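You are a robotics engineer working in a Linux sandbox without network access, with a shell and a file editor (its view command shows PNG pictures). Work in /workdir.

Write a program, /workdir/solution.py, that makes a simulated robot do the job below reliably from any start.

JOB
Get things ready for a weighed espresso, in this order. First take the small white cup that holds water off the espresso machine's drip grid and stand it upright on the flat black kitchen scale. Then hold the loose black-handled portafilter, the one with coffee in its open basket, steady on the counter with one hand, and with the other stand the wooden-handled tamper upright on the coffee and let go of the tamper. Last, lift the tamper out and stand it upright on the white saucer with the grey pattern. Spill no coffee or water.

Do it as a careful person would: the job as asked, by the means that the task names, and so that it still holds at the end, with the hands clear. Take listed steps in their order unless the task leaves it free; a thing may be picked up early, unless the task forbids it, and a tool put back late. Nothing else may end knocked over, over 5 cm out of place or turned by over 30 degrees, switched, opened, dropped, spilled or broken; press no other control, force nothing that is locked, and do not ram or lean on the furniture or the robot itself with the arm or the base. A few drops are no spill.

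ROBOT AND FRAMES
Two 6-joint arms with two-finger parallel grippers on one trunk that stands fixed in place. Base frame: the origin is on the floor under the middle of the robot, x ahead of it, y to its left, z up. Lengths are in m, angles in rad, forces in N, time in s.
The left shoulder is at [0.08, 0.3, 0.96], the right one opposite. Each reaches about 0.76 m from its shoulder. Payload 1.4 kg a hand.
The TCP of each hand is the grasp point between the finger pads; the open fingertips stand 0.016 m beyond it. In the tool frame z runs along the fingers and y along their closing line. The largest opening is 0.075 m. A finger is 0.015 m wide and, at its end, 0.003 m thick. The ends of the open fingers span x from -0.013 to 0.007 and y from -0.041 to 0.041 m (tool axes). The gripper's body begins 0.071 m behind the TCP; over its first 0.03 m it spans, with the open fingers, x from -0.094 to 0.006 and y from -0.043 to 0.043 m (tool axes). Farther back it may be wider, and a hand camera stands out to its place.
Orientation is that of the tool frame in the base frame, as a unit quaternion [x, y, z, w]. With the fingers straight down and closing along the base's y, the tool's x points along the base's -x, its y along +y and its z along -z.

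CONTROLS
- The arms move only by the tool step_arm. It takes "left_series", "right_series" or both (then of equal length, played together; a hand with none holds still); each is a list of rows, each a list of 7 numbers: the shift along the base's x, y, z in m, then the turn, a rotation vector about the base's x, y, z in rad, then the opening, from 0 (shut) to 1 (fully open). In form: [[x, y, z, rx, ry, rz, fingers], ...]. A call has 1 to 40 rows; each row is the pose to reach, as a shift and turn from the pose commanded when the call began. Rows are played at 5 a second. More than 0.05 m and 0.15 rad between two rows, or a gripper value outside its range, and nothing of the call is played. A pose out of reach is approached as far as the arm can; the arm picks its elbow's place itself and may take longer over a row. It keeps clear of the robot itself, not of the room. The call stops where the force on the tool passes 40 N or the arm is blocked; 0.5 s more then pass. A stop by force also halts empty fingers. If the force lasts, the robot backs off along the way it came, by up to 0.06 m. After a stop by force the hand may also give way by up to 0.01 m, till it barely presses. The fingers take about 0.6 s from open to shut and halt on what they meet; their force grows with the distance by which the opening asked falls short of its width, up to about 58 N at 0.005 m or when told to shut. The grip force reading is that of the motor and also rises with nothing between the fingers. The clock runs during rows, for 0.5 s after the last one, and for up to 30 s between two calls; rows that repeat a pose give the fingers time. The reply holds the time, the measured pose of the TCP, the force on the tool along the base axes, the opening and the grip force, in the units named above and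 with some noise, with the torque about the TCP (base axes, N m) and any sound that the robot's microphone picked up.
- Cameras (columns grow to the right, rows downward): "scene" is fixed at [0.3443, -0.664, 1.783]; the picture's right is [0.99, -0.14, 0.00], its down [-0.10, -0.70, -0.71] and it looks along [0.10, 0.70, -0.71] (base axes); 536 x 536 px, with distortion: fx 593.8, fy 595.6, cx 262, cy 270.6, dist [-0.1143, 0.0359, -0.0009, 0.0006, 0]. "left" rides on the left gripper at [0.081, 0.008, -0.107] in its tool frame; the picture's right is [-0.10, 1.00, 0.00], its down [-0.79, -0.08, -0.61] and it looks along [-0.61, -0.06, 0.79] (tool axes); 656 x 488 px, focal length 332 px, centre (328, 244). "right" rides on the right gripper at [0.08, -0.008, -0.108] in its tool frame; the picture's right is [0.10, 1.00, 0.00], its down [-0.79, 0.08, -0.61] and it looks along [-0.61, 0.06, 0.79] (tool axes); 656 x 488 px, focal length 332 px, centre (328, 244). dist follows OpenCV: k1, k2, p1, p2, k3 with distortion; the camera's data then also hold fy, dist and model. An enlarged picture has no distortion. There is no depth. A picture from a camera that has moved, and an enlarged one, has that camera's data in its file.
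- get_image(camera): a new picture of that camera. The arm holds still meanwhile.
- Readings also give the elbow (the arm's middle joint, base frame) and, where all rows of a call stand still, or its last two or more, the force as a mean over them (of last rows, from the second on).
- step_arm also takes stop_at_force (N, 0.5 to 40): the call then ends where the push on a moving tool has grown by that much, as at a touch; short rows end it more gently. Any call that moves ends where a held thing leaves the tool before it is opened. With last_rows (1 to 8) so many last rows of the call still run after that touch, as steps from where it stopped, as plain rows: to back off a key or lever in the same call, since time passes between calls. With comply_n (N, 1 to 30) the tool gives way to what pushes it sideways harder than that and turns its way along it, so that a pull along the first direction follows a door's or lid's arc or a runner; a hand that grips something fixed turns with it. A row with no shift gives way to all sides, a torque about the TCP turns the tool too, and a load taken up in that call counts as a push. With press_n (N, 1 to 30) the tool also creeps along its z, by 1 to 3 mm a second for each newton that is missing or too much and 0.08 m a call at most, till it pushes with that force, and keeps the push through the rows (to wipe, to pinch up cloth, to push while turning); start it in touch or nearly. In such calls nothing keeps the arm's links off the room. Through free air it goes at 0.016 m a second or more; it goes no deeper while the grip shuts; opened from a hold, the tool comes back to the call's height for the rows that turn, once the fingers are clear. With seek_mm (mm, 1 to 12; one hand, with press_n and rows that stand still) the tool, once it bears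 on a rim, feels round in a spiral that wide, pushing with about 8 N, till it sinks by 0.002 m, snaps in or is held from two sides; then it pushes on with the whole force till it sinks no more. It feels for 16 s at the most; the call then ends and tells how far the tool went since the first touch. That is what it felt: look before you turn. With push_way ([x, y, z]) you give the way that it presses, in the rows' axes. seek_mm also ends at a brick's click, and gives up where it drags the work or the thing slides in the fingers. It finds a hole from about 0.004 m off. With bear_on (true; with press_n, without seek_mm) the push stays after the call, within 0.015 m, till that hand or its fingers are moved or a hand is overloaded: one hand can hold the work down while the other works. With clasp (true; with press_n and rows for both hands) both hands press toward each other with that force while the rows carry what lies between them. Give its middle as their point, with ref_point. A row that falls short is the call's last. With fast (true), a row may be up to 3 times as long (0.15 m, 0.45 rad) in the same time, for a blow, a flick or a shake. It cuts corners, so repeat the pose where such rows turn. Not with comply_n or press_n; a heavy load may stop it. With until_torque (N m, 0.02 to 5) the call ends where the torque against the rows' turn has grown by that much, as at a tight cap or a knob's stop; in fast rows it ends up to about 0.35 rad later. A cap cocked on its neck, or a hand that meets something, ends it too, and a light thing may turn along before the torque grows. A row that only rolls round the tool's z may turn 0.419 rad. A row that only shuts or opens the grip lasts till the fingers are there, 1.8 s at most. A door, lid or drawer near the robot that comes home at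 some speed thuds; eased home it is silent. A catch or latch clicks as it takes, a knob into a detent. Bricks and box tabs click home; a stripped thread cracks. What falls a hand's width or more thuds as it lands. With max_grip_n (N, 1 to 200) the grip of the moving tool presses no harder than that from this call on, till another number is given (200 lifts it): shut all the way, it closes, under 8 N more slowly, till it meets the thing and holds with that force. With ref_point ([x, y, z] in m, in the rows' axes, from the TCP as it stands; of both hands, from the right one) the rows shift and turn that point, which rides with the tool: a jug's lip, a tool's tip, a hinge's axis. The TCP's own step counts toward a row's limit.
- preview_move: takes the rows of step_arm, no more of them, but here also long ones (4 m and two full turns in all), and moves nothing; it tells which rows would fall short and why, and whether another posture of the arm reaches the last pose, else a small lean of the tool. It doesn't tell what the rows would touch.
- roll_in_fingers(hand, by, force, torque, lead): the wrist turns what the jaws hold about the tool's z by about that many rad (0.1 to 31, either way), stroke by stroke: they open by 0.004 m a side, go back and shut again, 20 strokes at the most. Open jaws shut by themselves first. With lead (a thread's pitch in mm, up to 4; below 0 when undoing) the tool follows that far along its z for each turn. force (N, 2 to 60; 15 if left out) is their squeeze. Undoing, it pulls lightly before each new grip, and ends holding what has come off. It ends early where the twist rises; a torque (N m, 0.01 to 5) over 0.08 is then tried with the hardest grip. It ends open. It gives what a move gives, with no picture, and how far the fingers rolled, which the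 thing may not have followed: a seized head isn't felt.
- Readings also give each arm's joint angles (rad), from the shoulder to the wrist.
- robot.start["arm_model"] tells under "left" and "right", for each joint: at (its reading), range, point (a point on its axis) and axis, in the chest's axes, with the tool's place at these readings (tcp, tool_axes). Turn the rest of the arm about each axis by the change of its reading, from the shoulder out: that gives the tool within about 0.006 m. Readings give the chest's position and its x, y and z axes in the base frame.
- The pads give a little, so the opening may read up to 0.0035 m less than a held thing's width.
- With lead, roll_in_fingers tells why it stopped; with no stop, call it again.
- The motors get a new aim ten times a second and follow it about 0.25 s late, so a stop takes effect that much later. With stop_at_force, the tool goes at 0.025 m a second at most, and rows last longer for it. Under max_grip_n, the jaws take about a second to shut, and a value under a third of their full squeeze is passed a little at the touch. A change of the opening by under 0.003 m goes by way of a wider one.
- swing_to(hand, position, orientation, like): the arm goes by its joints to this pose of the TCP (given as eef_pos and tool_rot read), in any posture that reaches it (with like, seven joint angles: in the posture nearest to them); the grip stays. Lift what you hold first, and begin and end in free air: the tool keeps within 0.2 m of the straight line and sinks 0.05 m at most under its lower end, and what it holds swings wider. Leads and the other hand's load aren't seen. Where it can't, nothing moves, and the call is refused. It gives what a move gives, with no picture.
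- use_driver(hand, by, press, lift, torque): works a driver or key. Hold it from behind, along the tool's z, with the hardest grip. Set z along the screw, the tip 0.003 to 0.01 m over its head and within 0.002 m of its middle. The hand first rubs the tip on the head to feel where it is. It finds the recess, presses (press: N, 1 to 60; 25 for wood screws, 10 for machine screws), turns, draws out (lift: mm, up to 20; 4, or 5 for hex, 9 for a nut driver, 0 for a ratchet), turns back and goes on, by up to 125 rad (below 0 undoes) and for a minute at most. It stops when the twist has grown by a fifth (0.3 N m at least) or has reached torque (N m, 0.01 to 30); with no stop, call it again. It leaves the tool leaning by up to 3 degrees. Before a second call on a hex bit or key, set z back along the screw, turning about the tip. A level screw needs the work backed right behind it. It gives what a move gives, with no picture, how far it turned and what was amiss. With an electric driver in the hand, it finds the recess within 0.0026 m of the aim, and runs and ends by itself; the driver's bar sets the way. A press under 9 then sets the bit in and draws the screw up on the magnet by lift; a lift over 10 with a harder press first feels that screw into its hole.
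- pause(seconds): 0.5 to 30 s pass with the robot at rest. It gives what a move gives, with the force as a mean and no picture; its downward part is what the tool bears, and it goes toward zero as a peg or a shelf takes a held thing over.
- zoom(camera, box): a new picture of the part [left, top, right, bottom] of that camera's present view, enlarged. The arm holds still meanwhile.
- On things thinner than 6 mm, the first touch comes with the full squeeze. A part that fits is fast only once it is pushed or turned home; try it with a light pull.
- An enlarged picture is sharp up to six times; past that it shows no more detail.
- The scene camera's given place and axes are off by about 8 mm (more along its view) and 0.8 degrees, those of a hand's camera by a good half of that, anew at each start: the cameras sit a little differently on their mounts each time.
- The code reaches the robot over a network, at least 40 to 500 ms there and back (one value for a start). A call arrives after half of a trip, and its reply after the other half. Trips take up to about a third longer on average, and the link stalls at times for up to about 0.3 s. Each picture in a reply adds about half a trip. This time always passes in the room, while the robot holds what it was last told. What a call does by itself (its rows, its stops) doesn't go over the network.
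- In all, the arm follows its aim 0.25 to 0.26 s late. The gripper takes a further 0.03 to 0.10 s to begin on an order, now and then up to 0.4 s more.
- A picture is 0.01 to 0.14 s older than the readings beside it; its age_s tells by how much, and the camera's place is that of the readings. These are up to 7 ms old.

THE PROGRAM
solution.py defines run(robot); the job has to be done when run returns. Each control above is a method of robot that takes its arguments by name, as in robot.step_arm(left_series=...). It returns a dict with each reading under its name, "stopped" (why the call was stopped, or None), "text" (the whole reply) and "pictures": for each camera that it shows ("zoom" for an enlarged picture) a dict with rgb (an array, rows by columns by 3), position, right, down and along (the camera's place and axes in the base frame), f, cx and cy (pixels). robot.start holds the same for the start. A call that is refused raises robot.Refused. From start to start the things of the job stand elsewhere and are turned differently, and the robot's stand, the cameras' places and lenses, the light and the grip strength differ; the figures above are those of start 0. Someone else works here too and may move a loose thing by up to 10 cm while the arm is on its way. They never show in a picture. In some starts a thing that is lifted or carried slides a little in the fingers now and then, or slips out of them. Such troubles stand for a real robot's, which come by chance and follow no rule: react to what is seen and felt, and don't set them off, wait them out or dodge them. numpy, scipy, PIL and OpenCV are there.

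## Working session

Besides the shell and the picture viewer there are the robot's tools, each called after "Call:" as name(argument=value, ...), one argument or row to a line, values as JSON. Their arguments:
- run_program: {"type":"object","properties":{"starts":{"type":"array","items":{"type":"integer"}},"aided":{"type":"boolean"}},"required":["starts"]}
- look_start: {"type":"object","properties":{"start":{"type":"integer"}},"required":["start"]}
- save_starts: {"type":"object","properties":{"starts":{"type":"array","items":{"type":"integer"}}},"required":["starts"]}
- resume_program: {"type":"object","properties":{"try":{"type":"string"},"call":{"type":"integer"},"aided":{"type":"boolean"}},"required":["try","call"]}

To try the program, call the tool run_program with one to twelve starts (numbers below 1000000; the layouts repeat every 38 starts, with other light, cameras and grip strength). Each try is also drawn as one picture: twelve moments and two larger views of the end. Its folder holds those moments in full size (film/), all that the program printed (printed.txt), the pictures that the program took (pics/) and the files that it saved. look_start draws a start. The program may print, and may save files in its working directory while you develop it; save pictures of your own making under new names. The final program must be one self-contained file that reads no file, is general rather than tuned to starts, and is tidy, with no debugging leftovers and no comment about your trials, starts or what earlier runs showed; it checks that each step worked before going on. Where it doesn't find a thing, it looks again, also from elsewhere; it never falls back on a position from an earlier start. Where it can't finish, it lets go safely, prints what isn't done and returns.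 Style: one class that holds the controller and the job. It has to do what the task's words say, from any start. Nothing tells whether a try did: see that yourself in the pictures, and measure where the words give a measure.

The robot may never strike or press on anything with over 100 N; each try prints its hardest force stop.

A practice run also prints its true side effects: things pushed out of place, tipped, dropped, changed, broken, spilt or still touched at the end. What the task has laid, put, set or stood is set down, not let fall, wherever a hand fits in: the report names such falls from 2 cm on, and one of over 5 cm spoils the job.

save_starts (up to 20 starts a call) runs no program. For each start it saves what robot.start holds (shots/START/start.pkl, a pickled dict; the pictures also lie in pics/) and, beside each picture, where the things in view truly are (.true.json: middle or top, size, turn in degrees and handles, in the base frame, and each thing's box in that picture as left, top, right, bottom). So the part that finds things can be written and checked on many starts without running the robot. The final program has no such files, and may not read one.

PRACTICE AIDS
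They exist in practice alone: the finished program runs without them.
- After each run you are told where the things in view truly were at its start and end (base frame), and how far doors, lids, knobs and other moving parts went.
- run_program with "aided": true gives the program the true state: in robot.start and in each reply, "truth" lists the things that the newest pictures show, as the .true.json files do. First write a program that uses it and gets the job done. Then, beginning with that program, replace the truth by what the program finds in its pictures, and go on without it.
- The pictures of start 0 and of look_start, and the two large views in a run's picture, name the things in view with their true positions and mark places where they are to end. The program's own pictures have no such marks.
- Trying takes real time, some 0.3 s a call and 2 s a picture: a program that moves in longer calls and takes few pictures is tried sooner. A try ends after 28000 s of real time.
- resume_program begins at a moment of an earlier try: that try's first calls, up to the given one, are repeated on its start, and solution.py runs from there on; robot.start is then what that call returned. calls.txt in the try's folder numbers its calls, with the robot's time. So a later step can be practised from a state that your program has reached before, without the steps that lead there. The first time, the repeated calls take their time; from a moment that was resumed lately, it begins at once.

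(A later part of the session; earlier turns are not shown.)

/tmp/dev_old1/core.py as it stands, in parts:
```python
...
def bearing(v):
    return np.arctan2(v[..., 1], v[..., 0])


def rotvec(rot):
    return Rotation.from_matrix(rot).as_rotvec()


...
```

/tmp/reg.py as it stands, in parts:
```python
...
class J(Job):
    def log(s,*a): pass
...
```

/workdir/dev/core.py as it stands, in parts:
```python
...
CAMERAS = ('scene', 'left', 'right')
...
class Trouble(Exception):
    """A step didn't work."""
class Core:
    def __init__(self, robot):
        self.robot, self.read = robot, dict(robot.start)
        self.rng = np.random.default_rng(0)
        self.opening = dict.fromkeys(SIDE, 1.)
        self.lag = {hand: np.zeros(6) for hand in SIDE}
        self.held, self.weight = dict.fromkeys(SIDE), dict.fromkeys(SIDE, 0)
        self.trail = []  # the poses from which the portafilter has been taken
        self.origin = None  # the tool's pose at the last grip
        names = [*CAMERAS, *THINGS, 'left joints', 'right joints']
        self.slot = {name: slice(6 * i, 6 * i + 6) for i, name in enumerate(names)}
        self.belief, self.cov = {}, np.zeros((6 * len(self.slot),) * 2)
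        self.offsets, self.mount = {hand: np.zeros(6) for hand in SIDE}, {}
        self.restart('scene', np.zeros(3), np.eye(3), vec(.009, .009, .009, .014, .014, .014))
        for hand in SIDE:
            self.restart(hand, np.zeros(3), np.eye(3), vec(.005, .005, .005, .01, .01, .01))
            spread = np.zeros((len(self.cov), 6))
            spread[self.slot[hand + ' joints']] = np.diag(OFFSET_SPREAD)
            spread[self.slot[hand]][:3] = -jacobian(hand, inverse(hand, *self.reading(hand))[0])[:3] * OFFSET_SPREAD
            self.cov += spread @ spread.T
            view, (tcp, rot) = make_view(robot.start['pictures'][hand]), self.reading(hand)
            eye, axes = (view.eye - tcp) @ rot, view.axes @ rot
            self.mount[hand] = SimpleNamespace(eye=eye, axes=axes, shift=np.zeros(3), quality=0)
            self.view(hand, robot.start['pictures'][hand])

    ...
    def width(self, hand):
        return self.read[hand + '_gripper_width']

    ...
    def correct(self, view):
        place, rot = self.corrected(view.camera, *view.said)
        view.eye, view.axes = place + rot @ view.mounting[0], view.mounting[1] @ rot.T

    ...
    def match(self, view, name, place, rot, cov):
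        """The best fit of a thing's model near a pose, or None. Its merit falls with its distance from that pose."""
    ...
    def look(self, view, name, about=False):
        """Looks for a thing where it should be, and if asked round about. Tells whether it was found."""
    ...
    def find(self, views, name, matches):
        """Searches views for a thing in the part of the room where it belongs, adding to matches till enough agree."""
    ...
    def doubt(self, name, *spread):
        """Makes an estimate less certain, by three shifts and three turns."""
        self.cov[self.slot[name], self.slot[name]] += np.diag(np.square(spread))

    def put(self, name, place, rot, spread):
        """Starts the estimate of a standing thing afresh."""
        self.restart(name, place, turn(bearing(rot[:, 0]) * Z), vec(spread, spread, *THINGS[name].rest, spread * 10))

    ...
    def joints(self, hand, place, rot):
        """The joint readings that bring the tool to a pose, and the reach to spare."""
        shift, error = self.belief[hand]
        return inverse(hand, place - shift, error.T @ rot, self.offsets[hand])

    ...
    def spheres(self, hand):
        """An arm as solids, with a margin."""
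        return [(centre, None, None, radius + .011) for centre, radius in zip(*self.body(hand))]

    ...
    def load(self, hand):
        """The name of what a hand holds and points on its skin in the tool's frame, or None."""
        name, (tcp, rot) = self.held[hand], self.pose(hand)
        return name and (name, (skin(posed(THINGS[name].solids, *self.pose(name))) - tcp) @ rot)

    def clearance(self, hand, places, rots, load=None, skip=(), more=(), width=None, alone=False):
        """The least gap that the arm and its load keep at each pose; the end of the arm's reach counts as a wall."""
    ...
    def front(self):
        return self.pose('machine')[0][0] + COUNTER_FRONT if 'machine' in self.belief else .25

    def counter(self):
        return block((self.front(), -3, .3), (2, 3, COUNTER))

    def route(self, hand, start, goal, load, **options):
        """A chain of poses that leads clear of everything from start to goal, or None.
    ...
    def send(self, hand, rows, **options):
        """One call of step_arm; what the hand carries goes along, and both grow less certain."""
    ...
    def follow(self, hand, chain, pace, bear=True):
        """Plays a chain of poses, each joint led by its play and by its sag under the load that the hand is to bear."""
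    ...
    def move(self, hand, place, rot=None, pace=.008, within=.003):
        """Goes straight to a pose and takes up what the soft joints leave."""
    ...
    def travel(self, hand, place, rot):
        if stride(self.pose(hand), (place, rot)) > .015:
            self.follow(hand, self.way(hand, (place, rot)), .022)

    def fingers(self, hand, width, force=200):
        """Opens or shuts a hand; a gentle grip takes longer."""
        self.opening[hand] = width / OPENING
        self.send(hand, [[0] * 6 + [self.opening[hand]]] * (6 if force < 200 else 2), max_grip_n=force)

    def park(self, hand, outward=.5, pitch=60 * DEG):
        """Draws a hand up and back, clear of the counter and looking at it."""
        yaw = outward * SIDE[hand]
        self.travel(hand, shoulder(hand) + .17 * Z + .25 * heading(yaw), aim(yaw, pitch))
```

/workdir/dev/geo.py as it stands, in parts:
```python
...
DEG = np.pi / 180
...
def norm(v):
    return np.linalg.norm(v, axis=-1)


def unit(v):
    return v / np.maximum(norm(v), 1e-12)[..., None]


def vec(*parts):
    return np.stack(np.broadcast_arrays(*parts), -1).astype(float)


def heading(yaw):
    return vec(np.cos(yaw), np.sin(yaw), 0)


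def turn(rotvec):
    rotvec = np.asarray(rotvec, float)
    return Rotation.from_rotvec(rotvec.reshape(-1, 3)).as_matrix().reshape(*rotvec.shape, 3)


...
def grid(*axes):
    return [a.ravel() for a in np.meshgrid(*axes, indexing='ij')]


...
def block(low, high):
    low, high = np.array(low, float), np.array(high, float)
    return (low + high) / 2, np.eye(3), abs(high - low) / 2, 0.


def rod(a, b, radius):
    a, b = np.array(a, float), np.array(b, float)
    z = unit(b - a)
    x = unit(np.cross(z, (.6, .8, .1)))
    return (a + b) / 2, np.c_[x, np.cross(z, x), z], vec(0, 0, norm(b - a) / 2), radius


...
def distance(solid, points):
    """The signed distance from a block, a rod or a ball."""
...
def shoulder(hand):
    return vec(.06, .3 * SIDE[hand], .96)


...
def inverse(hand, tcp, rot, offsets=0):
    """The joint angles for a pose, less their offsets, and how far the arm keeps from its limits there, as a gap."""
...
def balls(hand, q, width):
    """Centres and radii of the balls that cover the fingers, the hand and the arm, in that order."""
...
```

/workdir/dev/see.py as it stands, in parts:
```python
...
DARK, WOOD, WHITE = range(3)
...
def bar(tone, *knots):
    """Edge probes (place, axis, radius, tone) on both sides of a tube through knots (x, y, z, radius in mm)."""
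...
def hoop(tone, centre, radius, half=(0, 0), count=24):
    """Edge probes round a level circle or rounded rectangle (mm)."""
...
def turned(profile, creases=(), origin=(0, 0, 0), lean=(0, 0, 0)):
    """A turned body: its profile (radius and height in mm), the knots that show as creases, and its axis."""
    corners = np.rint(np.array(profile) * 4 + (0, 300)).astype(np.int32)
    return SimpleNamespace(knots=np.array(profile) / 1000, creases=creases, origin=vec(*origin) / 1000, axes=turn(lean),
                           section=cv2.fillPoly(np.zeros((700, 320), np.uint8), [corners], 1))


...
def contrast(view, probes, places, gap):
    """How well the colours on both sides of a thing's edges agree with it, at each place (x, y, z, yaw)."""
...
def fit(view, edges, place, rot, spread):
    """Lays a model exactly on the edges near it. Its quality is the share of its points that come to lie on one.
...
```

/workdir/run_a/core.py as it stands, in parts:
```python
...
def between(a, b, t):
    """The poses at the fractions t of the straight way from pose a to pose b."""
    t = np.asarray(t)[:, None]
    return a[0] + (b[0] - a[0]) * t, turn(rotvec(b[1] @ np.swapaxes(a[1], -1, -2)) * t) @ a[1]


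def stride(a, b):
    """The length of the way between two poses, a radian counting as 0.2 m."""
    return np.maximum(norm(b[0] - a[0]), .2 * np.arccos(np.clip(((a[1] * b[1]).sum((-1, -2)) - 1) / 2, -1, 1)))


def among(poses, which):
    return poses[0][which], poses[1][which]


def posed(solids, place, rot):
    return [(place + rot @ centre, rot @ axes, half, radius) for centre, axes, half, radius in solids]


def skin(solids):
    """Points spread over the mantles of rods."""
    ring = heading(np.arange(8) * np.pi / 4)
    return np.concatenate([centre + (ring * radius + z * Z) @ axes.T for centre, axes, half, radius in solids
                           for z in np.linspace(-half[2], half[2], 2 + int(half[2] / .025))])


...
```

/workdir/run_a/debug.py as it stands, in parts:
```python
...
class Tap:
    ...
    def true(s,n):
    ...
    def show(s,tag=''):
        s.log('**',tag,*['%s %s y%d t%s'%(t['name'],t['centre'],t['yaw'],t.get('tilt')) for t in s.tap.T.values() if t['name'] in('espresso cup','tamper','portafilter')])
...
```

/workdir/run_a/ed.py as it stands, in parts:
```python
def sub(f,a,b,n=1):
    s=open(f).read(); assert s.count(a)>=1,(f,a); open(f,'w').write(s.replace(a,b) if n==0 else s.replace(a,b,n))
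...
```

```bash
cd /workdir; cat > dev/things.py <<'EOF'
from see import *

# The things of the job and of the room: profiles and edge probes in mm, solids in m

COUNTER, COUNTER_FRONT = .905, -.47
TOPPLED = 'toppled tamper'
NO_PROBES = np.zeros((0, 8))


def thing(**facts):
    """A model of a thing, in its own frame.

    solids are kept clear of; probes show its colours, bodies and lines its edges, and handle which way it is turned.
    haunt is its part of the room (middle and half sizes) and height its own over the counter. A search tries turns of
    up to swing, compares colours a gap apart and leaves twist to the fit. It takes that many witnesses among the views,
    each showing that share of the edges, with a credit for those that never show. rest is how level and high it stands.
    It is gripped at the height grip, with that point at seat in the tool's frame or up to slack farther out; the
    fingers then stand within width and squeeze with force. It is lifted by lift (back and up)."""
    usual = dict(bodies=(), lines=NO_PROBES, handle=NO_PROBES, haunt=(-.3, -.05, .18, .5), height=0, swing=0, gap=.005,
                 twist=.04, witnesses=1, share=.4, credit=0, rest=(.001, .005, .005), slack=0)
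    return SimpleNamespace(**{**usual, **facts})


def post(tone, *knots):
    """Edge probes on both sides of an upright turned body with these radii and heights."""
    return bar(tone, *[(0, 0, z, r) for r, z in knots])


CUP = [(0, 0), (14, 0), (14.9, 4), (18.8, 8), (24.2, 15), (27.4, 24), (30, 35), (31.3, 51), (30.5, 52.9), (28.3, 52.3),
       (27, 30), (15, 8), (0, 6)]
EAR = bar(WHITE, *[(x, 0, z, 4.4) for x, z in [(30, 19.3), (34, 20.7), (38, 22.8), (41, 25.2), (43.5, 28.3),
                                               (45.5, 31.5), (46.8, 35), (47.4, 39.5), (46, 43.4), (43, 45.7),
                                               (38.5, 46.2), (33.5, 45)]])
TAMPER = [(0, 0), (28.5, 0), (28.5, 5.5), (12.5, 17), (12, 20), (10.3, 30), (11.2, 40), (12.5, 48.3), (14.9, 55.5),
          (18.9, 62), (20.8, 67), (20.9, 72), (20.3, 77), (17.1, 81.6), (12.7, 83.8), (8, 85.4), (0, 86)]
BASKET = [(0, -32.5), (23.8, -31.5), (29.6, -25.4), (33.8, -18.2), (33.8, -3.5), (35, -1.2), (33.7, 0), (31.4, 0),
          (28.9, -.5), (28.9, -12), (0, -12)]
HANDLE = [(0, -62.4), (10, -62.4), (13.3, 21.6), (15.7, 24.2), (15.6, 55.2), (12.5, 59.2), (0, 60.2)]
STEM = bar(DARK, (60, 0, -28.6, 10.6), (170, 0, -53.8, 15.6))
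HEAD = [(0, -60), (43, -60), (43, 15), (53, 15), (53, 65), (51, 67), (0, 67)]
LEVER = [(0, -28.5), (6.2, -28.5), (10, 20), (7, 24), (0, 25)]
SAUCER = hoop(WHITE, (0, 0, 15.5), 59.5, count=120)
SCALE = hoop(DARK, (0, 0, 16), 20, (90, 65), 120)
TRAY = bar(DARK, *[(-83, y, 101, 0) for y in range(-120, 541, 110)])[1::2]

# The machine's frame lies on the counter under the group head that holds the locked portafilter.
MACHINE = [block((-.085, -.23, 0), (.12, .545, .095)), block((.09, -.23, 0), (.5, .545, .45)),
           rod((0, 0, .235), (-.171, .03, .197), .016), rod((-.036, -.19, .282), (-.053, -.195, .125), .006),
           rod((0, .165, .195), (.02, .165, .35), .01), rod((0, 0, .17), (0, 0, .25), .04),
           rod((0, 0, .245), (0, 0, .405), .055), rod((0, .322, .245), (0, .322, .405), .055),
           rod((0, 0, .405), (-.092, .049, .415), .012), rod((0, .322, .405), (-.092, .371, .415), .012)]
ROOM = [(centre, axes, half + .008 * (Z if radius else X + Y), radius and radius + .008)
        for centre, axes, half, radius in MACHINE]
ROOM += [block((-.195, -.01, 0), (-.05, .13, .018)), block((-.185, -.01, 0), (-.08, .07, .034)),
         block((-.235, -.9, 0), (.3, -.45, .115)), block((-.48, .62, 0), (.1, 1, .04))]

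THINGS = {
    'machine': thing(
        solids=MACHINE, lines=TRAY,
        bodies=[turned(HANDLE, (), (-110.8, 19.5, 210.5), 102.8 * DEG * heading(260 * DEG)),
                *[turned(HEAD, (3,), (0, y, 325)) for y in (0, 322)],
                *[turned(LEVER, (), (-68.9, y + 36.6, 412), 85 * DEG * heading(242 * DEG)) for y in (0, 322)]],
        probes=np.concatenate([bar(DARK, (-52, 9, 224, 10), (-165, 29, 198, 15)), TRAY[::3],
                               *[bar(WOOD, (-45, y + 24, 410, 6.5), (-88, y + 47, 414, 10)) for y in (0, 322)],
                               *[hoop(DARK, (0, y, 366), 56, count=12) for y in (0, 322)]]),
        haunt=(.8, -.15, .12, .7), swing=.06, gap=.008, twist=.02, share=.1, credit=.15, rest=(.002, .003, .003)),
    'scale': thing(
        solids=[block((-.11, -.085, 0), (.11, .085, .018))], lines=SCALE, probes=SCALE,
        haunt=(-.3, .1, .15, .45), swing=.5, gap=.01),
    'saucer': thing(solids=[rod((0, 0, 0), (0, 0, .016), .06)], lines=SAUCER, probes=SAUCER[::3]),
    'tamper': thing(
        solids=[rod((0, 0, 0), (0, 0, .012), .0285), rod((0, 0, 0), (0, 0, .086), .021)], bodies=[turned(TAMPER, (2,))],
        probes=np.r_[post(WOOD, (11, 22), (11.5, 44), (20, 66), (20.5, 79)), hoop(WOOD, (0, 0, 75), 20, count=8)],
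        grip=.07, seat=vec(-.004, 0, -.002), width=(.033, .046), force=200, weight=3.6, lift=(0, .035)),
    TOPPLED: thing(
        solids=[rod((.07, 0, .029), (.058, 0, .028), .0285), rod((.07, 0, .029), (-.016, 0, .019), .021)],
        bodies=[turned(TAMPER, (2,), (69.5, 0, 28.9), -96.7 * DEG * Y)],
        probes=np.r_[bar(WOOD, (48, 0, 26, 11), (26, 0, 24, 11.5), (4, 0, 21, 20), (-9, 0, 20, 20)),
                     hoop(WOOD, (2, 0, 21), 18, count=12)[3:10]],
        swing=np.pi, twist=.1, witnesses=2, rest=(.003, .01, .04), width=(.033, .046), force=12),
    'portafilter': thing(
        solids=[rod((0, 0, -.068), (0, 0, 0), .04), rod((.04, 0, -.024), (.178, 0, -.055), .016)],
        bodies=[turned(BASKET, (8,)), turned(HANDLE, (), (117, 0, -41.8), 102.8 * DEG * Y)],
        probes=np.r_[hoop(DARK, (0, 0, 0), 28), STEM], handle=STEM,
        height=.068, swing=np.pi, share=.25, credit=.12, rest=(.003, .01, .04),
        seat=vec(-.002, 0, .003), width=(.015, .032), force=200, weight=4.5, lift=(0, .011)),
    'cup': thing(
        solids=[rod((0, 0, 0), (0, 0, .053), .032), rod((.042, 0, .02), (.042, 0, .052), .01)],
        bodies=[turned(CUP)], lines=EAR, handle=EAR,
        probes=np.r_[EAR, post(WHITE, (26, 20), (30, 35), (31, 51)), hoop(WHITE, (0, 0, 52), 31, count=12)],
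        haunt=(-.015, .2, .05, .26), height=.1, swing=np.pi, gap=.004, twist=.25, witnesses=2,
        grip=.032, seat=vec(-.001, 0, .002), slack=.005, width=(.05, .066), force=30, weight=1.5, lift=(.015, .018)),
}
EOF
cat /tmp/reg.py; cat dev/debug.py; cat dev/main_aided.py; cat dev/ed.py; grep -n "NONE" dev/*.py
```

```text
"Regression: the same numbers from two versions of the modules."
import sys,io,contextlib,hashlib; sys.path.insert(0,sys.argv[1])
from mock import *
from job import *
def h(b): return hashlib.md5(np.round(np.concatenate([np.r_[p,r.ravel()] for k,(p,r) in sorted(b.belief.items())]),5).tobytes()).hexdigest()[:8]
class R:
    def __init__(s,n): s.start=pickle.load(open(f'/workdir/shots/{n}/start.pkl','rb'))
class J(Job):
    def log(s,*a): pass
for n in 3,14:
    r=R(n); b=J(r); V=[b.view(c,r.start['pictures'][c]) for c in CAMERAS]
    o=[b.locate(V,name,[]) for name in THINGS if name!=TOPPLED]; o.append(round(b.orient(V,'portafilter'),4)); o.append(b.topple(V,[])); o.append(b.look(V[0],'scale',True))
    print(n,o,h(b),flush=True)
for n in 5,14:
    b=mocked(Job,n)
    with contextlib.redirect_stdout(io.StringIO()): b.work()
    print(n,b.robot.n,b.robot.rows,h(b),flush=True)
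"Logging wrapper for development."
import pickle, time, os, traceback
from core import *
np.set_printoptions(precision=4,suppress=True,linewidth=200)
class Tap:
    def __init__(s,robot,owner): s.r=robot; s.start=robot.start; s.Refused=robot.Refused; s.o=owner; s.T={}; s.n=0; s.moves=[(None,{k:v for k,v in robot.start.items() if k not in('pictures','text','truth')})]; s.take(robot.start)
    def take(s,r):
        for t in r.get('truth') or []:
            if t['name'] in('portafilter','espresso cup') and t['centre'][2]>1.11+.15*(t['name'][0]=='e'): continue
            s.T[t['name']]=t
        return r
    def __getattr__(s,k):
        def call(**a):
            s.o.checkpoint()
            r=s.take(getattr(s.r,k)(**a)); s.n+=1
            if k=='step_arm':
                s.moves.append((a,{x:v for x,v in r.items() if x not in('pictures','text','truth')}))
                h='left' if 'left_series' in a else 'right'; rows=a[h+'_series']
                ex={x:r[x] for x in r if ' ' in x and 'joint angles' not in x and 'chest' not in x and 'joints allow' not in x and 'mean force' not in x and 'stops so' not in x}
                s.o.log('   #%d t%.1f %s n%d d'%(s.n,r['time'],h[0],len(rows)),np.round(np.array(rows[-1][:3])*1e3,1),'p',r[h+'_eef_pos'],'F',r[h+'_contact_force'],'w',r[h+'_gripper_width'],r[h+'_grasp_force'],{x:a[x] for x in a if 'series' not in x} or '',r['stopped'] or '',ex or '')
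            return r
        return call
def debugged(Base):
  class Dbg(Base):
    def __init__(s,robot):
        s.logf=open('log.txt','w'); s.k=0; s.t0=time.time(); s.tap=Tap(robot,s); os.makedirs('fits',exist_ok=True); s.recs=[]
        super().__init__(s.tap)
        if s.tap.T: s.tap.start_pan=s.tap.T['kitchen scale pan']['top']
    def log(s,*a): print(*a,file=s.logf,flush=True)
    def checkpoint(s):
        d={k:v for k,v in s.__dict__.items() if k not in('logf','tap','recs','robot','ck')}; d['read']={k:v for k,v in d['read'].items() if k not in('pictures','truth')}
        with open('ck.pkl','ab') as f: pickle.dump((s.tap.n,d,s.tap.T,s.tap.__dict__.get('start_pan')),f)
    @classmethod
    def resumed(cls,robot,run,call):
        s=cls.__new__(cls)
        with open(f'/workdir/runs/{run}/ck.pkl','rb') as f:
            while True:
                n,d,T,pan=pickle.load(f)
                if n==call: break
        s.__dict__.update(d); s.logf=open('log.txt','w'); s.t0=time.time(); s.robot=s.tap=Tap(robot,s); s.tap.T={**T,**s.tap.T}; s.tap.start_pan=pan; s.tap.n=call
        os.makedirs('fits',exist_ok=True); s.recs=[]
        old=s.slot; names=[*CAMERAS,*THINGS,'left joints','right joints']; s.slot={name:slice(6*i,6*i+6) for i,name in enumerate(names)}
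        idx=np.concatenate([np.arange(s.slot[n].start,s.slot[n].stop) for n in old]); cov=np.zeros((6*len(names),)*2); cov[np.ix_(idx,idx)]=s.cov; s.cov=cov
        return s
    def true(s,n):
        T=s.tap.T
        try:
            if n=='portafilter': t=T['left portafilter']; return np.array(t['top'])+(0,0,.018),(t['yaw']-90)*DEG
            if n=='cup': t=T['espresso cup']; return np.r_[np.array(t['centre'][:2])-.0105*heading(t['yaw']*DEG)[:2],t['foot_top_z'][0]],t['yaw']*DEG
            if n==TOPPLED: return (np.r_[T['tamper']['centre'][:2],COUNTER]-.027*s.pose(n)[1][:,0] if n in s.belief else None),0
            if n=='machine': return np.array(s.tap.start_pan)+(.305,-.21,-.018),0
            if n=='tamper' and n in s.belief: return T[n]['centre']-.043*s.pose(n)[1][:,2],0
            t=T[{'scale':'kitchen scale'}.get(n,n)]; return np.r_[t['centre'][:2],t['foot_top_z'][0]],0
        except KeyError: return None,0
    def view(s,camera,picture=None):
        v=super().view(camera,picture); v.call=s.tap.n; return v
    def note(s,v,name,matches,best):
        s.k+=1
        s.log('  see %d (#%d) %s %s'%(s.k,v.call,v.camera,name),' '.join('[q%.2f v%.2f]'%(f.quality,f.share) for f in matches),
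              *( ['d',np.round((best.place-s.pose(name)[0])*1e3,1),'r',np.round(rotvec(best.rot@s.pose(name)[1].T)/DEG,1),'sd',np.round(np.sqrt(np.diag(best.cov))[:3]*1e3,1)] if best and name in s.belief else [best.place] if best else []))
        cv2.imwrite('fits/%03d_%s_%s.jpg'%(s.k,v.camera,name),draw(v,[best])[...,::-1])
        s.recs.append(dict(k=s.k,call=v.call,camera=v.camera,name=name,eye=v.eye,axes=v.axes,focus=v.focus,centre=v.centre,dist=v.dist,rgb=v.rgb,free=v.free>0,true=s.true(name) if s.tap.T else None,
             found=best and (best.place,best.rot,best.quality),prior=s.pose(name) if name in s.belief else None))
    def learn(s,v,name,found):
        super().learn(v,name,found); c=s.corrected(v.camera,*v.said); e=np.r_[c[0]-v.said[0],rotvec(c[1]@v.said[1].T)]; t=s.true(name)[0] if s.tap.T else None
        s.log('     ->',s.pose(name)[0],'' if t is None else 'err %s'%np.round((s.pose(name)[0]-t)*1e3,1),'tilt',np.round(np.cross(Z,s.pose(name)[1][:,2])@s.pose(name)[1]/DEG,1)[:2],'cam b',np.round(e[:3]*1e3,1),'w',np.round(e[3:]/DEG,1))
    def save(s):
        pickle.dump(s.tap.moves,open('moves.pkl','wb'))
        if os.path.exists('/workdir/dev/KEEP'): pickle.dump(s.recs,open('rec.pkl','wb'))
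        s.log('real %.0f s, calls %d'%(time.time()-s.t0,s.tap.n))
    def seed(s):
        "the rough places from the truth, for experiments"
        s.tap.start_pan=s.tap.T['kitchen scale pan']['top']
        for n in set(THINGS)-{TOPPLED}:
            p,y=s.true(n)
            if p is None and n=='cup': p,y=s.true('machine')[0]+(-.0095,.1774,.1),-98*DEG
            s.put(n,p,turn(y*Z),.004)
    def show(s,tag=''):
        s.log('**',tag,*['%s %s y%d t%s'%(t['name'],t['centre'],t['yaw'],t.get('tilt')) for t in s.tap.T.values() if t['name'] in('espresso cup','tamper','portafilter')])
  return Dbg
def draw(view,fits,img=None,zoom=1):
    im=np.ascontiguousarray((255*(view.rgb/255.)**.7).astype(np.uint8)) if img is None else img
    if zoom!=1: im=cv2.resize(im,None,fx=zoom,fy=zoom,interpolation=cv2.INTER_CUBIC)
    for f in fits:
        if f:
            for (a,b),g in zip((f.dbg[0]+.5)*zoom-.5,f.dbg[1]): cv2.circle(im,(int(round(a*8)),int(round(b*8))),7,(0,255,0) if g else (255,0,0),-1,cv2.LINE_AA,3)
    return im
import sys; sys.path.insert(0,'/workdir/dev')
from debug import *
from job import Job
def run(robot):
    b=debugged(Job)(robot)
    try: b.work()
    except Exception: b.log(traceback.format_exc()); print('EXC')
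    b.save()
def sub(f,a,b,n=1):
    s=open(f).read(); assert s.count(a)>=1,(f,a); open(f,'w').write(s.replace(a,b) if n==0 else s.replace(a,b,n))
def cut(f,a,b,new):
    s=open(f).read(); i=s.index(a); j=s.index(b,i); open(f,'w').write(s[:i]+new+s[j:])
```

```bash
cd /workdir; cp dev/job.py bak/job_pretidy.py; cat > dev/job.py <<'EOF'
from core import *
from contextlib import suppress
from itertools import product

# Choices for the plans. A merit is a gap to the nearest obstacle, less a little for whatever else speaks against it.

PITCHES, SWINGS = np.arange(-10, 76, 2.5) * DEG, np.arange(-75, 76, 15) * DEG
ENOUGH, AMPLE = .012, .025
NEAR = .06  # a grip on the portafilter within this distance of the basket's middle bears it without drooping
LOOKOUTS = (0, 60), (0, 30), (-.45, 30), (-.45, 60), (.4, 60), (.3, 35)  # outward yaw in rad, pitch in degrees
BETWEEN_ARMS = np.arange(-.2, .21, .04), np.array([-150, -120, -90, -65, 65, 90, 120, 150, 180]) * DEG  # y and yaw
SEATS = {'scale': vec(.018, 0, .018), 'saucer': vec(0, 0, .005), 'portafilter': vec(0, 0, -.009)}


def handle_grips():
    """Poses of the tool on the portafilter's handle, in its frame, and what speaks against each."""
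    far, slant, lean, flip = grid((.05, .056, .075, .09, .105, .12), np.arange(-40, 41, 20) * DEG,
                                  np.arange(40, 141, 10) * DEG, (1, -1))
    along = unit(vec(1, 0, -.227))
    y = turn(slant[:, None] * along) @ Y
    z = along * np.cos(lean)[:, None] + np.cross(y, along) * np.sin(lean)[:, None]
    rots = np.stack([np.cross(y, z) * flip[:, None], y * flip[:, None], z], -1)
    places = vec(far, 0, -.0152 - .227 * far) - rots @ THINGS['portafilter'].seat
    rim = ((.035 * heading(np.arange(-40, 41, 10) * DEG) - places[:, None]) @ rots)[..., 0].min(1)
    keep = (far > .07) | (rim > .009)
    return places[keep], rots[keep], .007 * abs(slant[keep])


def way_up(name, rots):
    """The shift by which a hand with these axes lifts a thing."""
    back, up = THINGS[name].lift
    return up * Z - back * heading(bearing(rots[..., 2]))


def leaning(merit):
    """The merit of each pitch where the cup may be set down with the hand pitched up to two steps more."""
    return np.max([np.roll(merit, -steps, -1) - .003 * steps for steps in range(3)], 0)


def jointly(a, b):
    """The merit of two moves with one grip: mostly that of the worse one."""
    return np.minimum(a, b) + .1 * (a + b)


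class Job(Core):

    # Planning

    def room(self, hand, places, rots, rise, skip, more):
        """The least clearance of an open hand at each pose, on its way there and risen from it, as far as it matters."""
        gaps = np.full(places[..., 0].size, AMPLE)
        for shift in [0, -.05 * rots[..., 2]] + ([] if rise is None else [rise]):
            keep = gaps > -.01
            poses = (places + shift).reshape(-1, 3)[keep], rots.reshape(-1, 3, 3)[keep]
            gaps[keep] = np.minimum(gaps[keep], self.clearance(hand, *poses, None, skip, more, OPENING, True))
        return gaps.reshape(places.shape[:-1])

    def busy(self, hand):
        """Whether a hand is shut on something."""
        return self.opening[hand] < 1

    def neighbour(self, hand):
        """The other arm as solids, if it has to stay where it is."""
        return self.spheres(OTHER[hand]) if self.busy(OTHER[hand]) else ()

    def grips(self, hand, name, feet, skip=(), more=()):
        """The tool's poses on the cup or the tamper standing at some places, and their merit by place, yaw and pitch."""
        model = THINGS[name]
        rots = aim(bearing(feet - shoulder(hand))[..., None, None] + SWINGS[:, None], PITCHES)
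        places = feet[..., None, None, :] + model.grip * Z - rots @ model.seat
        places -= rots[..., 2] * np.clip((ENOUGH - self.joints(hand, places, rots)[1]) / 3, 0, model.slack)[..., None]
        gaps = self.room(hand, places, rots, way_up(name, rots), [name, *skip], more)
        return places, rots, gaps - .001 * abs(SWINGS)[:, None] - .002 * abs(PITCHES - .9)

    def grips_now(self, hand, name):
        """The same for the place where the thing stands, minding the other arm and the cup's ear."""
        place, rot = self.pose(name)
        foot = place + THINGS[name].grip * (rot[:, 2] - Z)
        places, rots, merits = self.grips(hand, name, foot, more=self.neighbour(hand))
        if name == 'cup':
            ear = np.arccos(heading(bearing(rots[..., 2])) @ rot[:, 0]) / DEG
            merits = np.minimum(merits, np.interp(ear, (50, 100, 130, 155), (AMPLE, ENOUGH + .003, .003, AMPLE)))
        return places, rots, merits

    def free_spots(self, name, more=()):
        """Places on the counter and on the front of the drip grid where the cup or the tamper has room to stand."""
        machine = self.pose('machine')[0]
        spots = vec(*grid(machine[0] + np.arange(-.425, -.2, .035), np.arange(-.7, .7, .05)), COUNTER)
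        spots = spots[np.min([distance(solid, spots + .012 * Z) for solid in [*self.solids([name]), *more]], 0) > .06]
        if name == 'cup':
            spots = np.r_[spots, machine + vec(-.057, np.arange(.14, .23, .02), .1)]
        return spots

    def plan_leg(self, name, ends, more=(), aside=False):
        """The next carry toward a goal: the hand, the merit of each pitch at its end, and that end (None for the goal).

        ends gives for each hand the merit of each pitch at the goal, and more is what will stand in the way of the last
        carry. With aside, the thing first has to leave its place."""
        def merits(hand, feet, more=()):
            return self.grips(hand, name, feet, more=more)[2]

        def worth(end, hand, spot):
            detour = 0 if spot is None else .006 + .02 * norm(spot - here) + .1 * (spot[2] - COUNTER)
            return jointly(starts[hand], end).max() - detour

        here = self.pose(name)[0]
        starts = {hand: self.grips_now(hand, name)[2].max(0) for hand in SIDE if not self.busy(hand)}
        options = [(np.minimum(merits(hand, here, more).max(0), ends[hand]), hand, None)
                   for hand in ends if hand in starts and not aside]
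        if max([np.minimum(end, starts[hand]).max() for end, hand, _ in options], default=0) < ENOUGH:
            spots = self.free_spots(name, more)
            onward = np.max([np.minimum(merits(hand, spots, more), ends[hand]).max((1, 2)) for hand in ends], 0)
            options += [(np.minimum(merits(hand, spot).max(0), rest), hand, spot)
                        for spot, rest in zip(spots, onward) for hand in starts if rest > 0 and starts[hand].max() > -.01]
        best = max(options, key=lambda option: worth(*option), default=None)
        if not best or np.minimum(starts[best[1]], best[0]).max() < -.008:
            raise Trouble(f'no hand can take the {name} where it has to go')
        self.log('plan', name, *best[1:], '%.4f' % np.minimum(starts[best[1]], best[0]).max(), 'pitch %d' % (PITCHES[jointly(starts[best[1]], best[0]).argmax()] / DEG))
        return best[1], best[0], best[2]

    def handle_room(self, hand, place, rot, skip=(), more=()):
        """The tool's poses on the handle of the portafilter at a pose, and their merit."""
        places, rots, flaws = handle_grips()
        places, rots = place + places @ rot.T, rot @ rots
        basket = posed(THINGS['portafilter'].solids[:1], place, rot)
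        return places, rots, self.room(hand, places, rots, None, ['portafilter', *skip], [*basket, *more]) - flaws

    def plan_hold(self, place, rot):
        """The best way to hold the portafilter at a pose and bring the tamper in with the other hand."""
        plans, own = [SimpleNamespace(merit=-1)], posed(THINGS['portafilter'].solids, place, rot)
        for hand, other in OTHER.items():
            places, rots, merits = self.handle_room(hand, place, rot, ['tamper'], [rod(place, place + .12 * Z, .03)])
            if merits.max() < 0:
                continue
            feet = place + SEATS['portafilter'], self.pose('tamper')[0]
            tables = [self.grips(other, 'tamper', foot, ['portafilter'], own) for foot in feet]
            arms = [balls(other, inverse(other, tcps[merit > 0], axes[merit > 0])[0], OPENING)
                    for tcps, axes, merit in tables]
            for i in np.argsort(-merits)[:20]:
                centres, radii = balls(hand, inverse(hand, places[i], rots[i])[0], .04)
                tamp, pick = [np.minimum(merit, merits[i]) for _, _, merit in tables]
                for merit, (_, _, alone), (theirs, sizes) in zip((tamp, pick), tables, arms):
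                    gaps = (norm(theirs[:, :, None] - centres) - radii - sizes[:, None]).min((1, 2), initial=1)
                    merit[alone > 0] = np.minimum(merit[alone > 0], gaps - .012)
                tamp[:, PITCHES < .6] = -1
                plans.append(SimpleNamespace(merit=max(np.minimum(tamp.max(0), pick.max(0)).max(), tamp.max() - .009),
                                             hand=hand, grip=i, shift=None, ends={other: tamp.max(0)},
                                             body=[(c, None, None, r + .012) for c, r in zip(centres, radii)]))
        return max(plans, key=lambda plan: plan.merit)

    def shifts(self, place, rot, skip=()):
        """Each hand's best grips, near the basket and far from it, for carrying the portafilter to a pose.

        Gives their merit, the hand, the grip and the tool's poses at both ends."""
        options, far, up = [], handle_grips()[0][:, 0], THINGS['portafilter'].lift[1] * Z
        points = place + skin(THINGS['portafilter'].solids) @ rot.T
        space = min(distance(solid, points).min() for solid in self.solids(['portafilter', *skip])) + .004
        for hand in SIDE:
            starts, frames, first = self.handle_room(hand, *self.pose('portafilter'), skip)
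            ends, rots, last = self.handle_room(hand, place, rot, skip)
            merits = np.minimum(first, last).clip(max=space)
            merits += np.interp(far, (NEAR, .07, .12), (.006, 0, -.005)) * (merits > 0)
            best = [np.where(kind, merits, -1).argmax() for kind in (far < NEAR, far > NEAR)]
            options += [(merits[i], hand, i, (starts[i] + up, frames[i]), (ends[i] + up, rots[i])) for i in best]
        return sorted(options, key=lambda option: -option[0])

    def sweep(self, option, skip=()):
        """The solids that the portafilter passes through in such a carry; none if it has no clear way."""
        _, hand, grip, start, end = option
        place, rot = among(handle_grips(), grip)
        solids = posed(THINGS['portafilter'].solids, -place @ rot, rot.T)
        chain = self.route(hand, start, end, ('portafilter', skin(solids)), width=.022, alone=True, skip=skip) or []
        poses = [pose for a, b in zip(chain, chain[1:]) for pose in zip(*between(a, b, np.linspace(0, 1, 4)))]
        return [solid for pose in poses for solid in posed(solids, *pose)]

    def plan_regrip(self, place, rot):
        """The merit of a pose of the portafilter for taking it near the basket, where it can be lifted over things."""
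        near = handle_grips()[0][:, 0] < NEAR
        return SimpleNamespace(merit=max(self.handle_room(hand, place, rot)[2][near].max() for hand in SIDE), body=[])

    def plan_shift(self, judge, region, skip=()):
        """The best plan that judge makes for a pose in a region, with the carry that brings the portafilter there.

        The things in skip may be put aside first. Gives None if there is no such plan."""
        (place, rot), (x, y, yaw) = self.pose('portafilter'), grid(np.arange(.38, .53, .035), *region)
        places, rots = vec(x, y, place[2]), turn(yaw[:, None] * Z)
        points = places[:, None] + skin(THINGS['portafilter'].solids) @ np.swapaxes(rots, 1, 2)
        free = np.min([distance(solid, points).min(1) for solid in self.solids(['portafilter', *skip])], 0) > .025
        free &= (points[..., 0].min(1) > self.front() + .015) & (stride((place, rot), (places, rots)) > .05)
        costs = .02 * norm(places - place) + .002 * norm(rotvec(rots @ rot.T))
        best, worth, tries = None, -1, 0
        for k in np.argsort(costs):
            least = max(.008, worth + costs[k])
            if not free[k] or tries > (8 if best else 24) or least > AMPLE - .004:
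                continue
            options = [option for option in self.shifts(places[k], rots[k], skip) if option[0] + .004 > least]
            plan = options and judge(places[k], rots[k])
            for option in options if plan and plan.merit > least else []:
                swept, tries = self.sweep(option, skip), tries + 1
                if swept:
                    best, worth = plan, min(option[0] + .004, plan.merit) - costs[k]
                    plan.shift, plan.blocked = (*option[1:3], places[k], rots[k]), bool(skip)
                    plan.body += swept
                    self.log('turn', skip, *option[1:3], places[k], '%d' % (yaw[k] / DEG), 'shift %.3f hold %.3f' % (option[0], plan.merit), tries)
                    break
        return best

    def plan_tamp(self):
        """A plan for holding the portafilter where it lies or, if both hands have no room there, for shifting it."""
        place, rot = self.pose('portafilter')
        plan = self.plan_hold(place, rot)
        self.log('hold %.3f' % plan.merit)
        if plan.merit < (.003 if self.trail else .007):
            plan = (self.plan_shift(self.plan_hold, BETWEEN_ARMS)
                    or self.plan_shift(self.plan_hold, BETWEEN_ARMS, ['tamper']) or plan)
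        if plan.merit < 0:
            around = place[1] + np.arange(-.08, .09, .04), bearing(rot[:, 0]) + np.arange(-1, 1.1, .5)
            plan = self.plan_shift(self.plan_regrip, around)
        if not plan:
            raise Trouble('both hands have no room at the portafilter')
        return plan

    def plan_return(self, place, rot):
        """The best carry of the portafilter to a pose or close to it, or None."""
        nudges = [(0, 0, 0), *product((-.014, .014), (-.014, .014), (-.15, .15))]
        poses = [(place + (x, y, 0) - .045 * yaw * rot[:, 1], turn(yaw * Z) @ rot) for x, y, yaw in nudges]
        options = [(option[0] + .006 * (k == 0), option, pose)
                   for k, pose in enumerate(poses) for option in self.shifts(*pose) if option[0] > -.005]
        for _, option, pose in sorted(options, key=lambda option: -option[0])[:12]:
            if self.sweep(option):
                self.log('back', option[:3], pose[0] - place)
                return (*option[1:3], *pose)
        return None

    # Looking round

    def see(self, camera, *names):
        """Takes a picture and tells for each thing whether it shows where it should be."""
        view = self.view(camera)
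        return [self.look(view, name) for name in names]

    def confirm(self, name, *cameras):
        """Makes sure of a thing's place with the first camera that shows it, else searches round about.

        Gives the first camera's view."""
        views = []
        for camera in cameras:
            views.append(self.view(camera))
            if self.look(views[-1], name):
                return views[0]
        if not any(self.look(view, name, True) for view in views):
            raise Trouble(f'the {name} is not to be seen')
        return views[0]

    def orient(self, views, name):
        """Turns the estimate of the cup or the portafilter to where views show its handle. Gives how plainly they do."""
        model, (place, rot), turns = THINGS[name], self.pose(name), np.arange(0, 360, 2) * DEG
        for view in views:
            self.correct(view)
        trials = vec(*place, bearing(rot[:, 0]) + turns)
        scores = sum(contrast(view, model.handle, trials, model.gap).clip(0) ** 2 for view in views)
        self.log('orient', name, '%.2f %.2f %d' % (scores[0], scores.max(), scores.argmax() * 2))
        if scores.max() > .4 + 2 * scores[np.cos(turns) > .98].max():
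            self.put(name, place, turn(bearing(np.exp(10 * scores) @ heading(turns)) * Z) @ rot, .01)
            for view in views:
                self.look(view, name)
        return scores.max()

    def locate(self, views, name, matches):
        """Looks for a thing where it should be, then round about, then in its whole part of the room."""
        home = name not in self.belief or abs(self.pose(name)[0][2] - COUNTER - THINGS[name].height) < .012
        if name in self.belief and not (home and THINGS[name].witnesses > 1):
            if any([self.look(view, name) for view in views]) or any(self.look(view, name, True) for view in views):
                return True
        return home and (name == 'machine' or 'machine' in self.belief) and self.find(views, name, matches)

    def topple(self, views, matches):
        """Takes the tamper for toppled if two views agree on that; in a single one it looks much the same standing."""
        standing = self.belief.pop('tamper', None)
        matches[:] = [match for match in matches if match.view.camera in SIDE]
        if not self.find(views, TOPPLED, matches) and standing:
            self.belief['tamper'] = standing
        return TOPPLED in self.belief

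    def survey(self, first):
        """Finds every thing, looking from further places while one is missing."""
        again, lying = 'machine' in self.belief, []
        missing = {name: [] for name in THINGS if name != TOPPLED and not (again and name == 'machine')}
        self.belief.pop(TOPPLED, None)
        for outward, pitch in LOOKOUTS[first:] + LOOKOUTS[:first]:
            for hand in SIDE:
                self.park(hand, outward, pitch * DEG)
            views = [self.view(camera) for camera in CAMERAS]
            if again and 'tamper' in missing and self.topple(views, lying):
                del missing['tamper']
            for name in list(missing):
                if self.locate(views, name, missing[name]) and (name != 'portafilter' or self.orient(views, name) > .85):
                    del missing[name]
            if not missing:
                return
        raise Trouble(f'the {min(missing)} is not to be found')

    def inspect(self, name):
        """Looks from close by at a thing that seems to be at the end of the arms' reach."""
        place = self.pose(name)[0] + THINGS[name].grip * Z
        hand = min(SIDE, key=lambda hand: norm(place - shoulder(hand)))
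        if norm(place - shoulder(hand)) > .7 and self.grips_now(hand, name)[2].max() < ENOUGH / 2:
            rot = aim(bearing(place - shoulder(hand)), 12 * DEG)
            self.travel(hand, *self.stand_off(hand, place - .02 * rot[:, 2], rot))
            self.confirm(name, hand, 'scene')
            self.see(hand, 'machine')

    # Taking hold and letting go

    def stand_off(self, hand, place, rot):
        """A pose short of the given one from which the hand's camera sees what lies there, past any load."""
        if self.held[hand]:
            ahead = heading(bearing(rot[:, 1]) - np.pi / 2)
            side = np.cross(Z, ahead) * np.sign(np.cross(Z, ahead) @ (self.pose(hand)[0] - place) + 1e-9)
            steps = [(.05, .06), (.05, -.06), (.08, .04), (.08, -.04), (.08, 0), (.04, 0), (0, 0)] @ np.r_[[-ahead, side]]
        else:
            steps = [(.1, .03), (.08, .03), (.08, 0), (.06, .02), (.05, 0)] @ np.r_[[-rot[:, 2], Z]]
        gaps = self.clearance(hand, place + steps, np.broadcast_to(rot, (len(steps), 3, 3)), self.load(hand))
        return place + steps[np.minimum(gaps, ENOUGH).argmax()], rot

    def approach(self, hand, name, options):
        """Goes to stand off a thing till a look from there leaves the best grip as it is. Gives it and its pose."""
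        grip = None
        for looks in range(5):
            places, rots, merits = options()
            if not looks or merits[grip] <= merits.max() - .003:
                grip = np.unravel_index(merits.argmax(), merits.shape)
            self.log('take', name, hand, grip, '%.4f' % merits[grip])
            if merits[grip] < -.01 or looks == 4:
                break
            goal = self.stand_off(hand, places[grip], rots[grip])
            if looks and stride(self.pose(hand), goal) < .045:
                return grip, places[grip], rots[grip]
            self.travel(hand, *goal)
            view = self.confirm(name, hand, 'scene')
            if len(THINGS[name].handle):
                self.orient([view], name)
        raise Trouble(f'the {hand} hand has no room to take the {name}')

    def take(self, hand, name, options):
        """Closes in on a thing, looking as it goes, and grips it. options() gives the poses for that and their merit."""
        grip, place, rot = self.approach(hand, name, options)
        if self.pose(name)[0][2] > COUNTER + .09:
            self.see(hand, 'machine')
        ahead = rot[:, 2]
        # An ear in a finger's way is met at its top and pushed round, so that the finger can't get caught in it.
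        over = .014 * Z * (name == 'cup' and -.9 < heading(bearing(ahead)) @ self.pose(name)[1][:, 0] < .55)
        for step, offset in enumerate([over - .06 * ahead, over - .03 * ahead, over, *np.zeros((3, 3))]):
            before = self.pose(name)[0]
            self.move(hand, place + offset, rot, within=.002 - offset @ ahead / 20)
            if step == 2 and over.any():
                self.doubt(name, .003, .003, 0, 0, 0, .5)
            found = self.see(hand, name)[0]
            place, rot, merit = (table[grip] for table in options())
            if not found and not step or norm(self.pose(name)[0] - before) > .025 or merit < -.014:
                raise Trouble(f'the {name} is not where it was')
            miss = (place - self.pose(hand)[0]) @ rot
            self.log('miss', miss * 1e3)
            if not offset.any() and (not found or (abs(miss) < (.004, .002, .004)).all()):
                break
        self.fingers(hand, 0, THINGS[name].force)
        self.doubt(name, .002, .002, .001, .02, .02, .05)
        self.show('taken')
        if not self.gripping(hand, name):
            raise Trouble(f'the {hand} hand missed the {name}')

    def gripping(self, hand, name):
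        """Whether the fingers stand as wide as they do on that thing."""
        return bool(name) and THINGS[name].width[0] < self.width(hand) < THINGS[name].width[1]

    def lift(self, hand, name):
        """Lifts a gripped thing just clear of where it stood."""
        self.held[hand] = name
        self.origin = place, rot = self.pose(hand)
        self.move(hand, place + way_up(name, rot), pace=.005, within=.004)
        self.mind(hand)
        self.show('lifted')

    def mind(self, hand, *marks):
        """Checks that a hand still has its load, and sees how it sits there now, along with some other things."""
        if not self.gripping(hand, self.held[hand]):
            raise Trouble(f'the {self.held[hand]} has slipped')
        return self.see(hand, self.held[hand], *marks)

    def pick(self, hand, name, end):
        """Picks the cup or the tamper up at a pitch that also has merit at the carry's end."""
        def options():
            places, rots, merits = self.grips_now(hand, name)
            return places, rots, jointly(merits, end)

        self.take(hand, name, options)
        self.lift(hand, name)

    def touch_down(self, hand, height):
        """Lowers the load by about a height and on, till something takes its weight and the hand sinks no more."""
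        for _ in range(12):
            way, (tcp, rot) = np.clip(height, .003, .03) + .005, self.pose(hand)
            self.follow(hand, [(tcp, rot), (tcp - way * Z, rot)], .003, bear=False)
            gone = tcp[2] - self.pose(hand)[0][2]
            height -= gone
            self.show('down %.4f of %.4f' % (gone, way))
            if gone < way - .003:
                return

    def let_go(self, hand):
        """Opens a hand, draws it back and sees where its load stands."""
        name, self.held[hand] = self.held[hand], None
        if self.gripping(hand, name):
            self.doubt(name, .003, .003, .003, .03, .03, .05)
        elif name:
            place, rot = self.pose(name)
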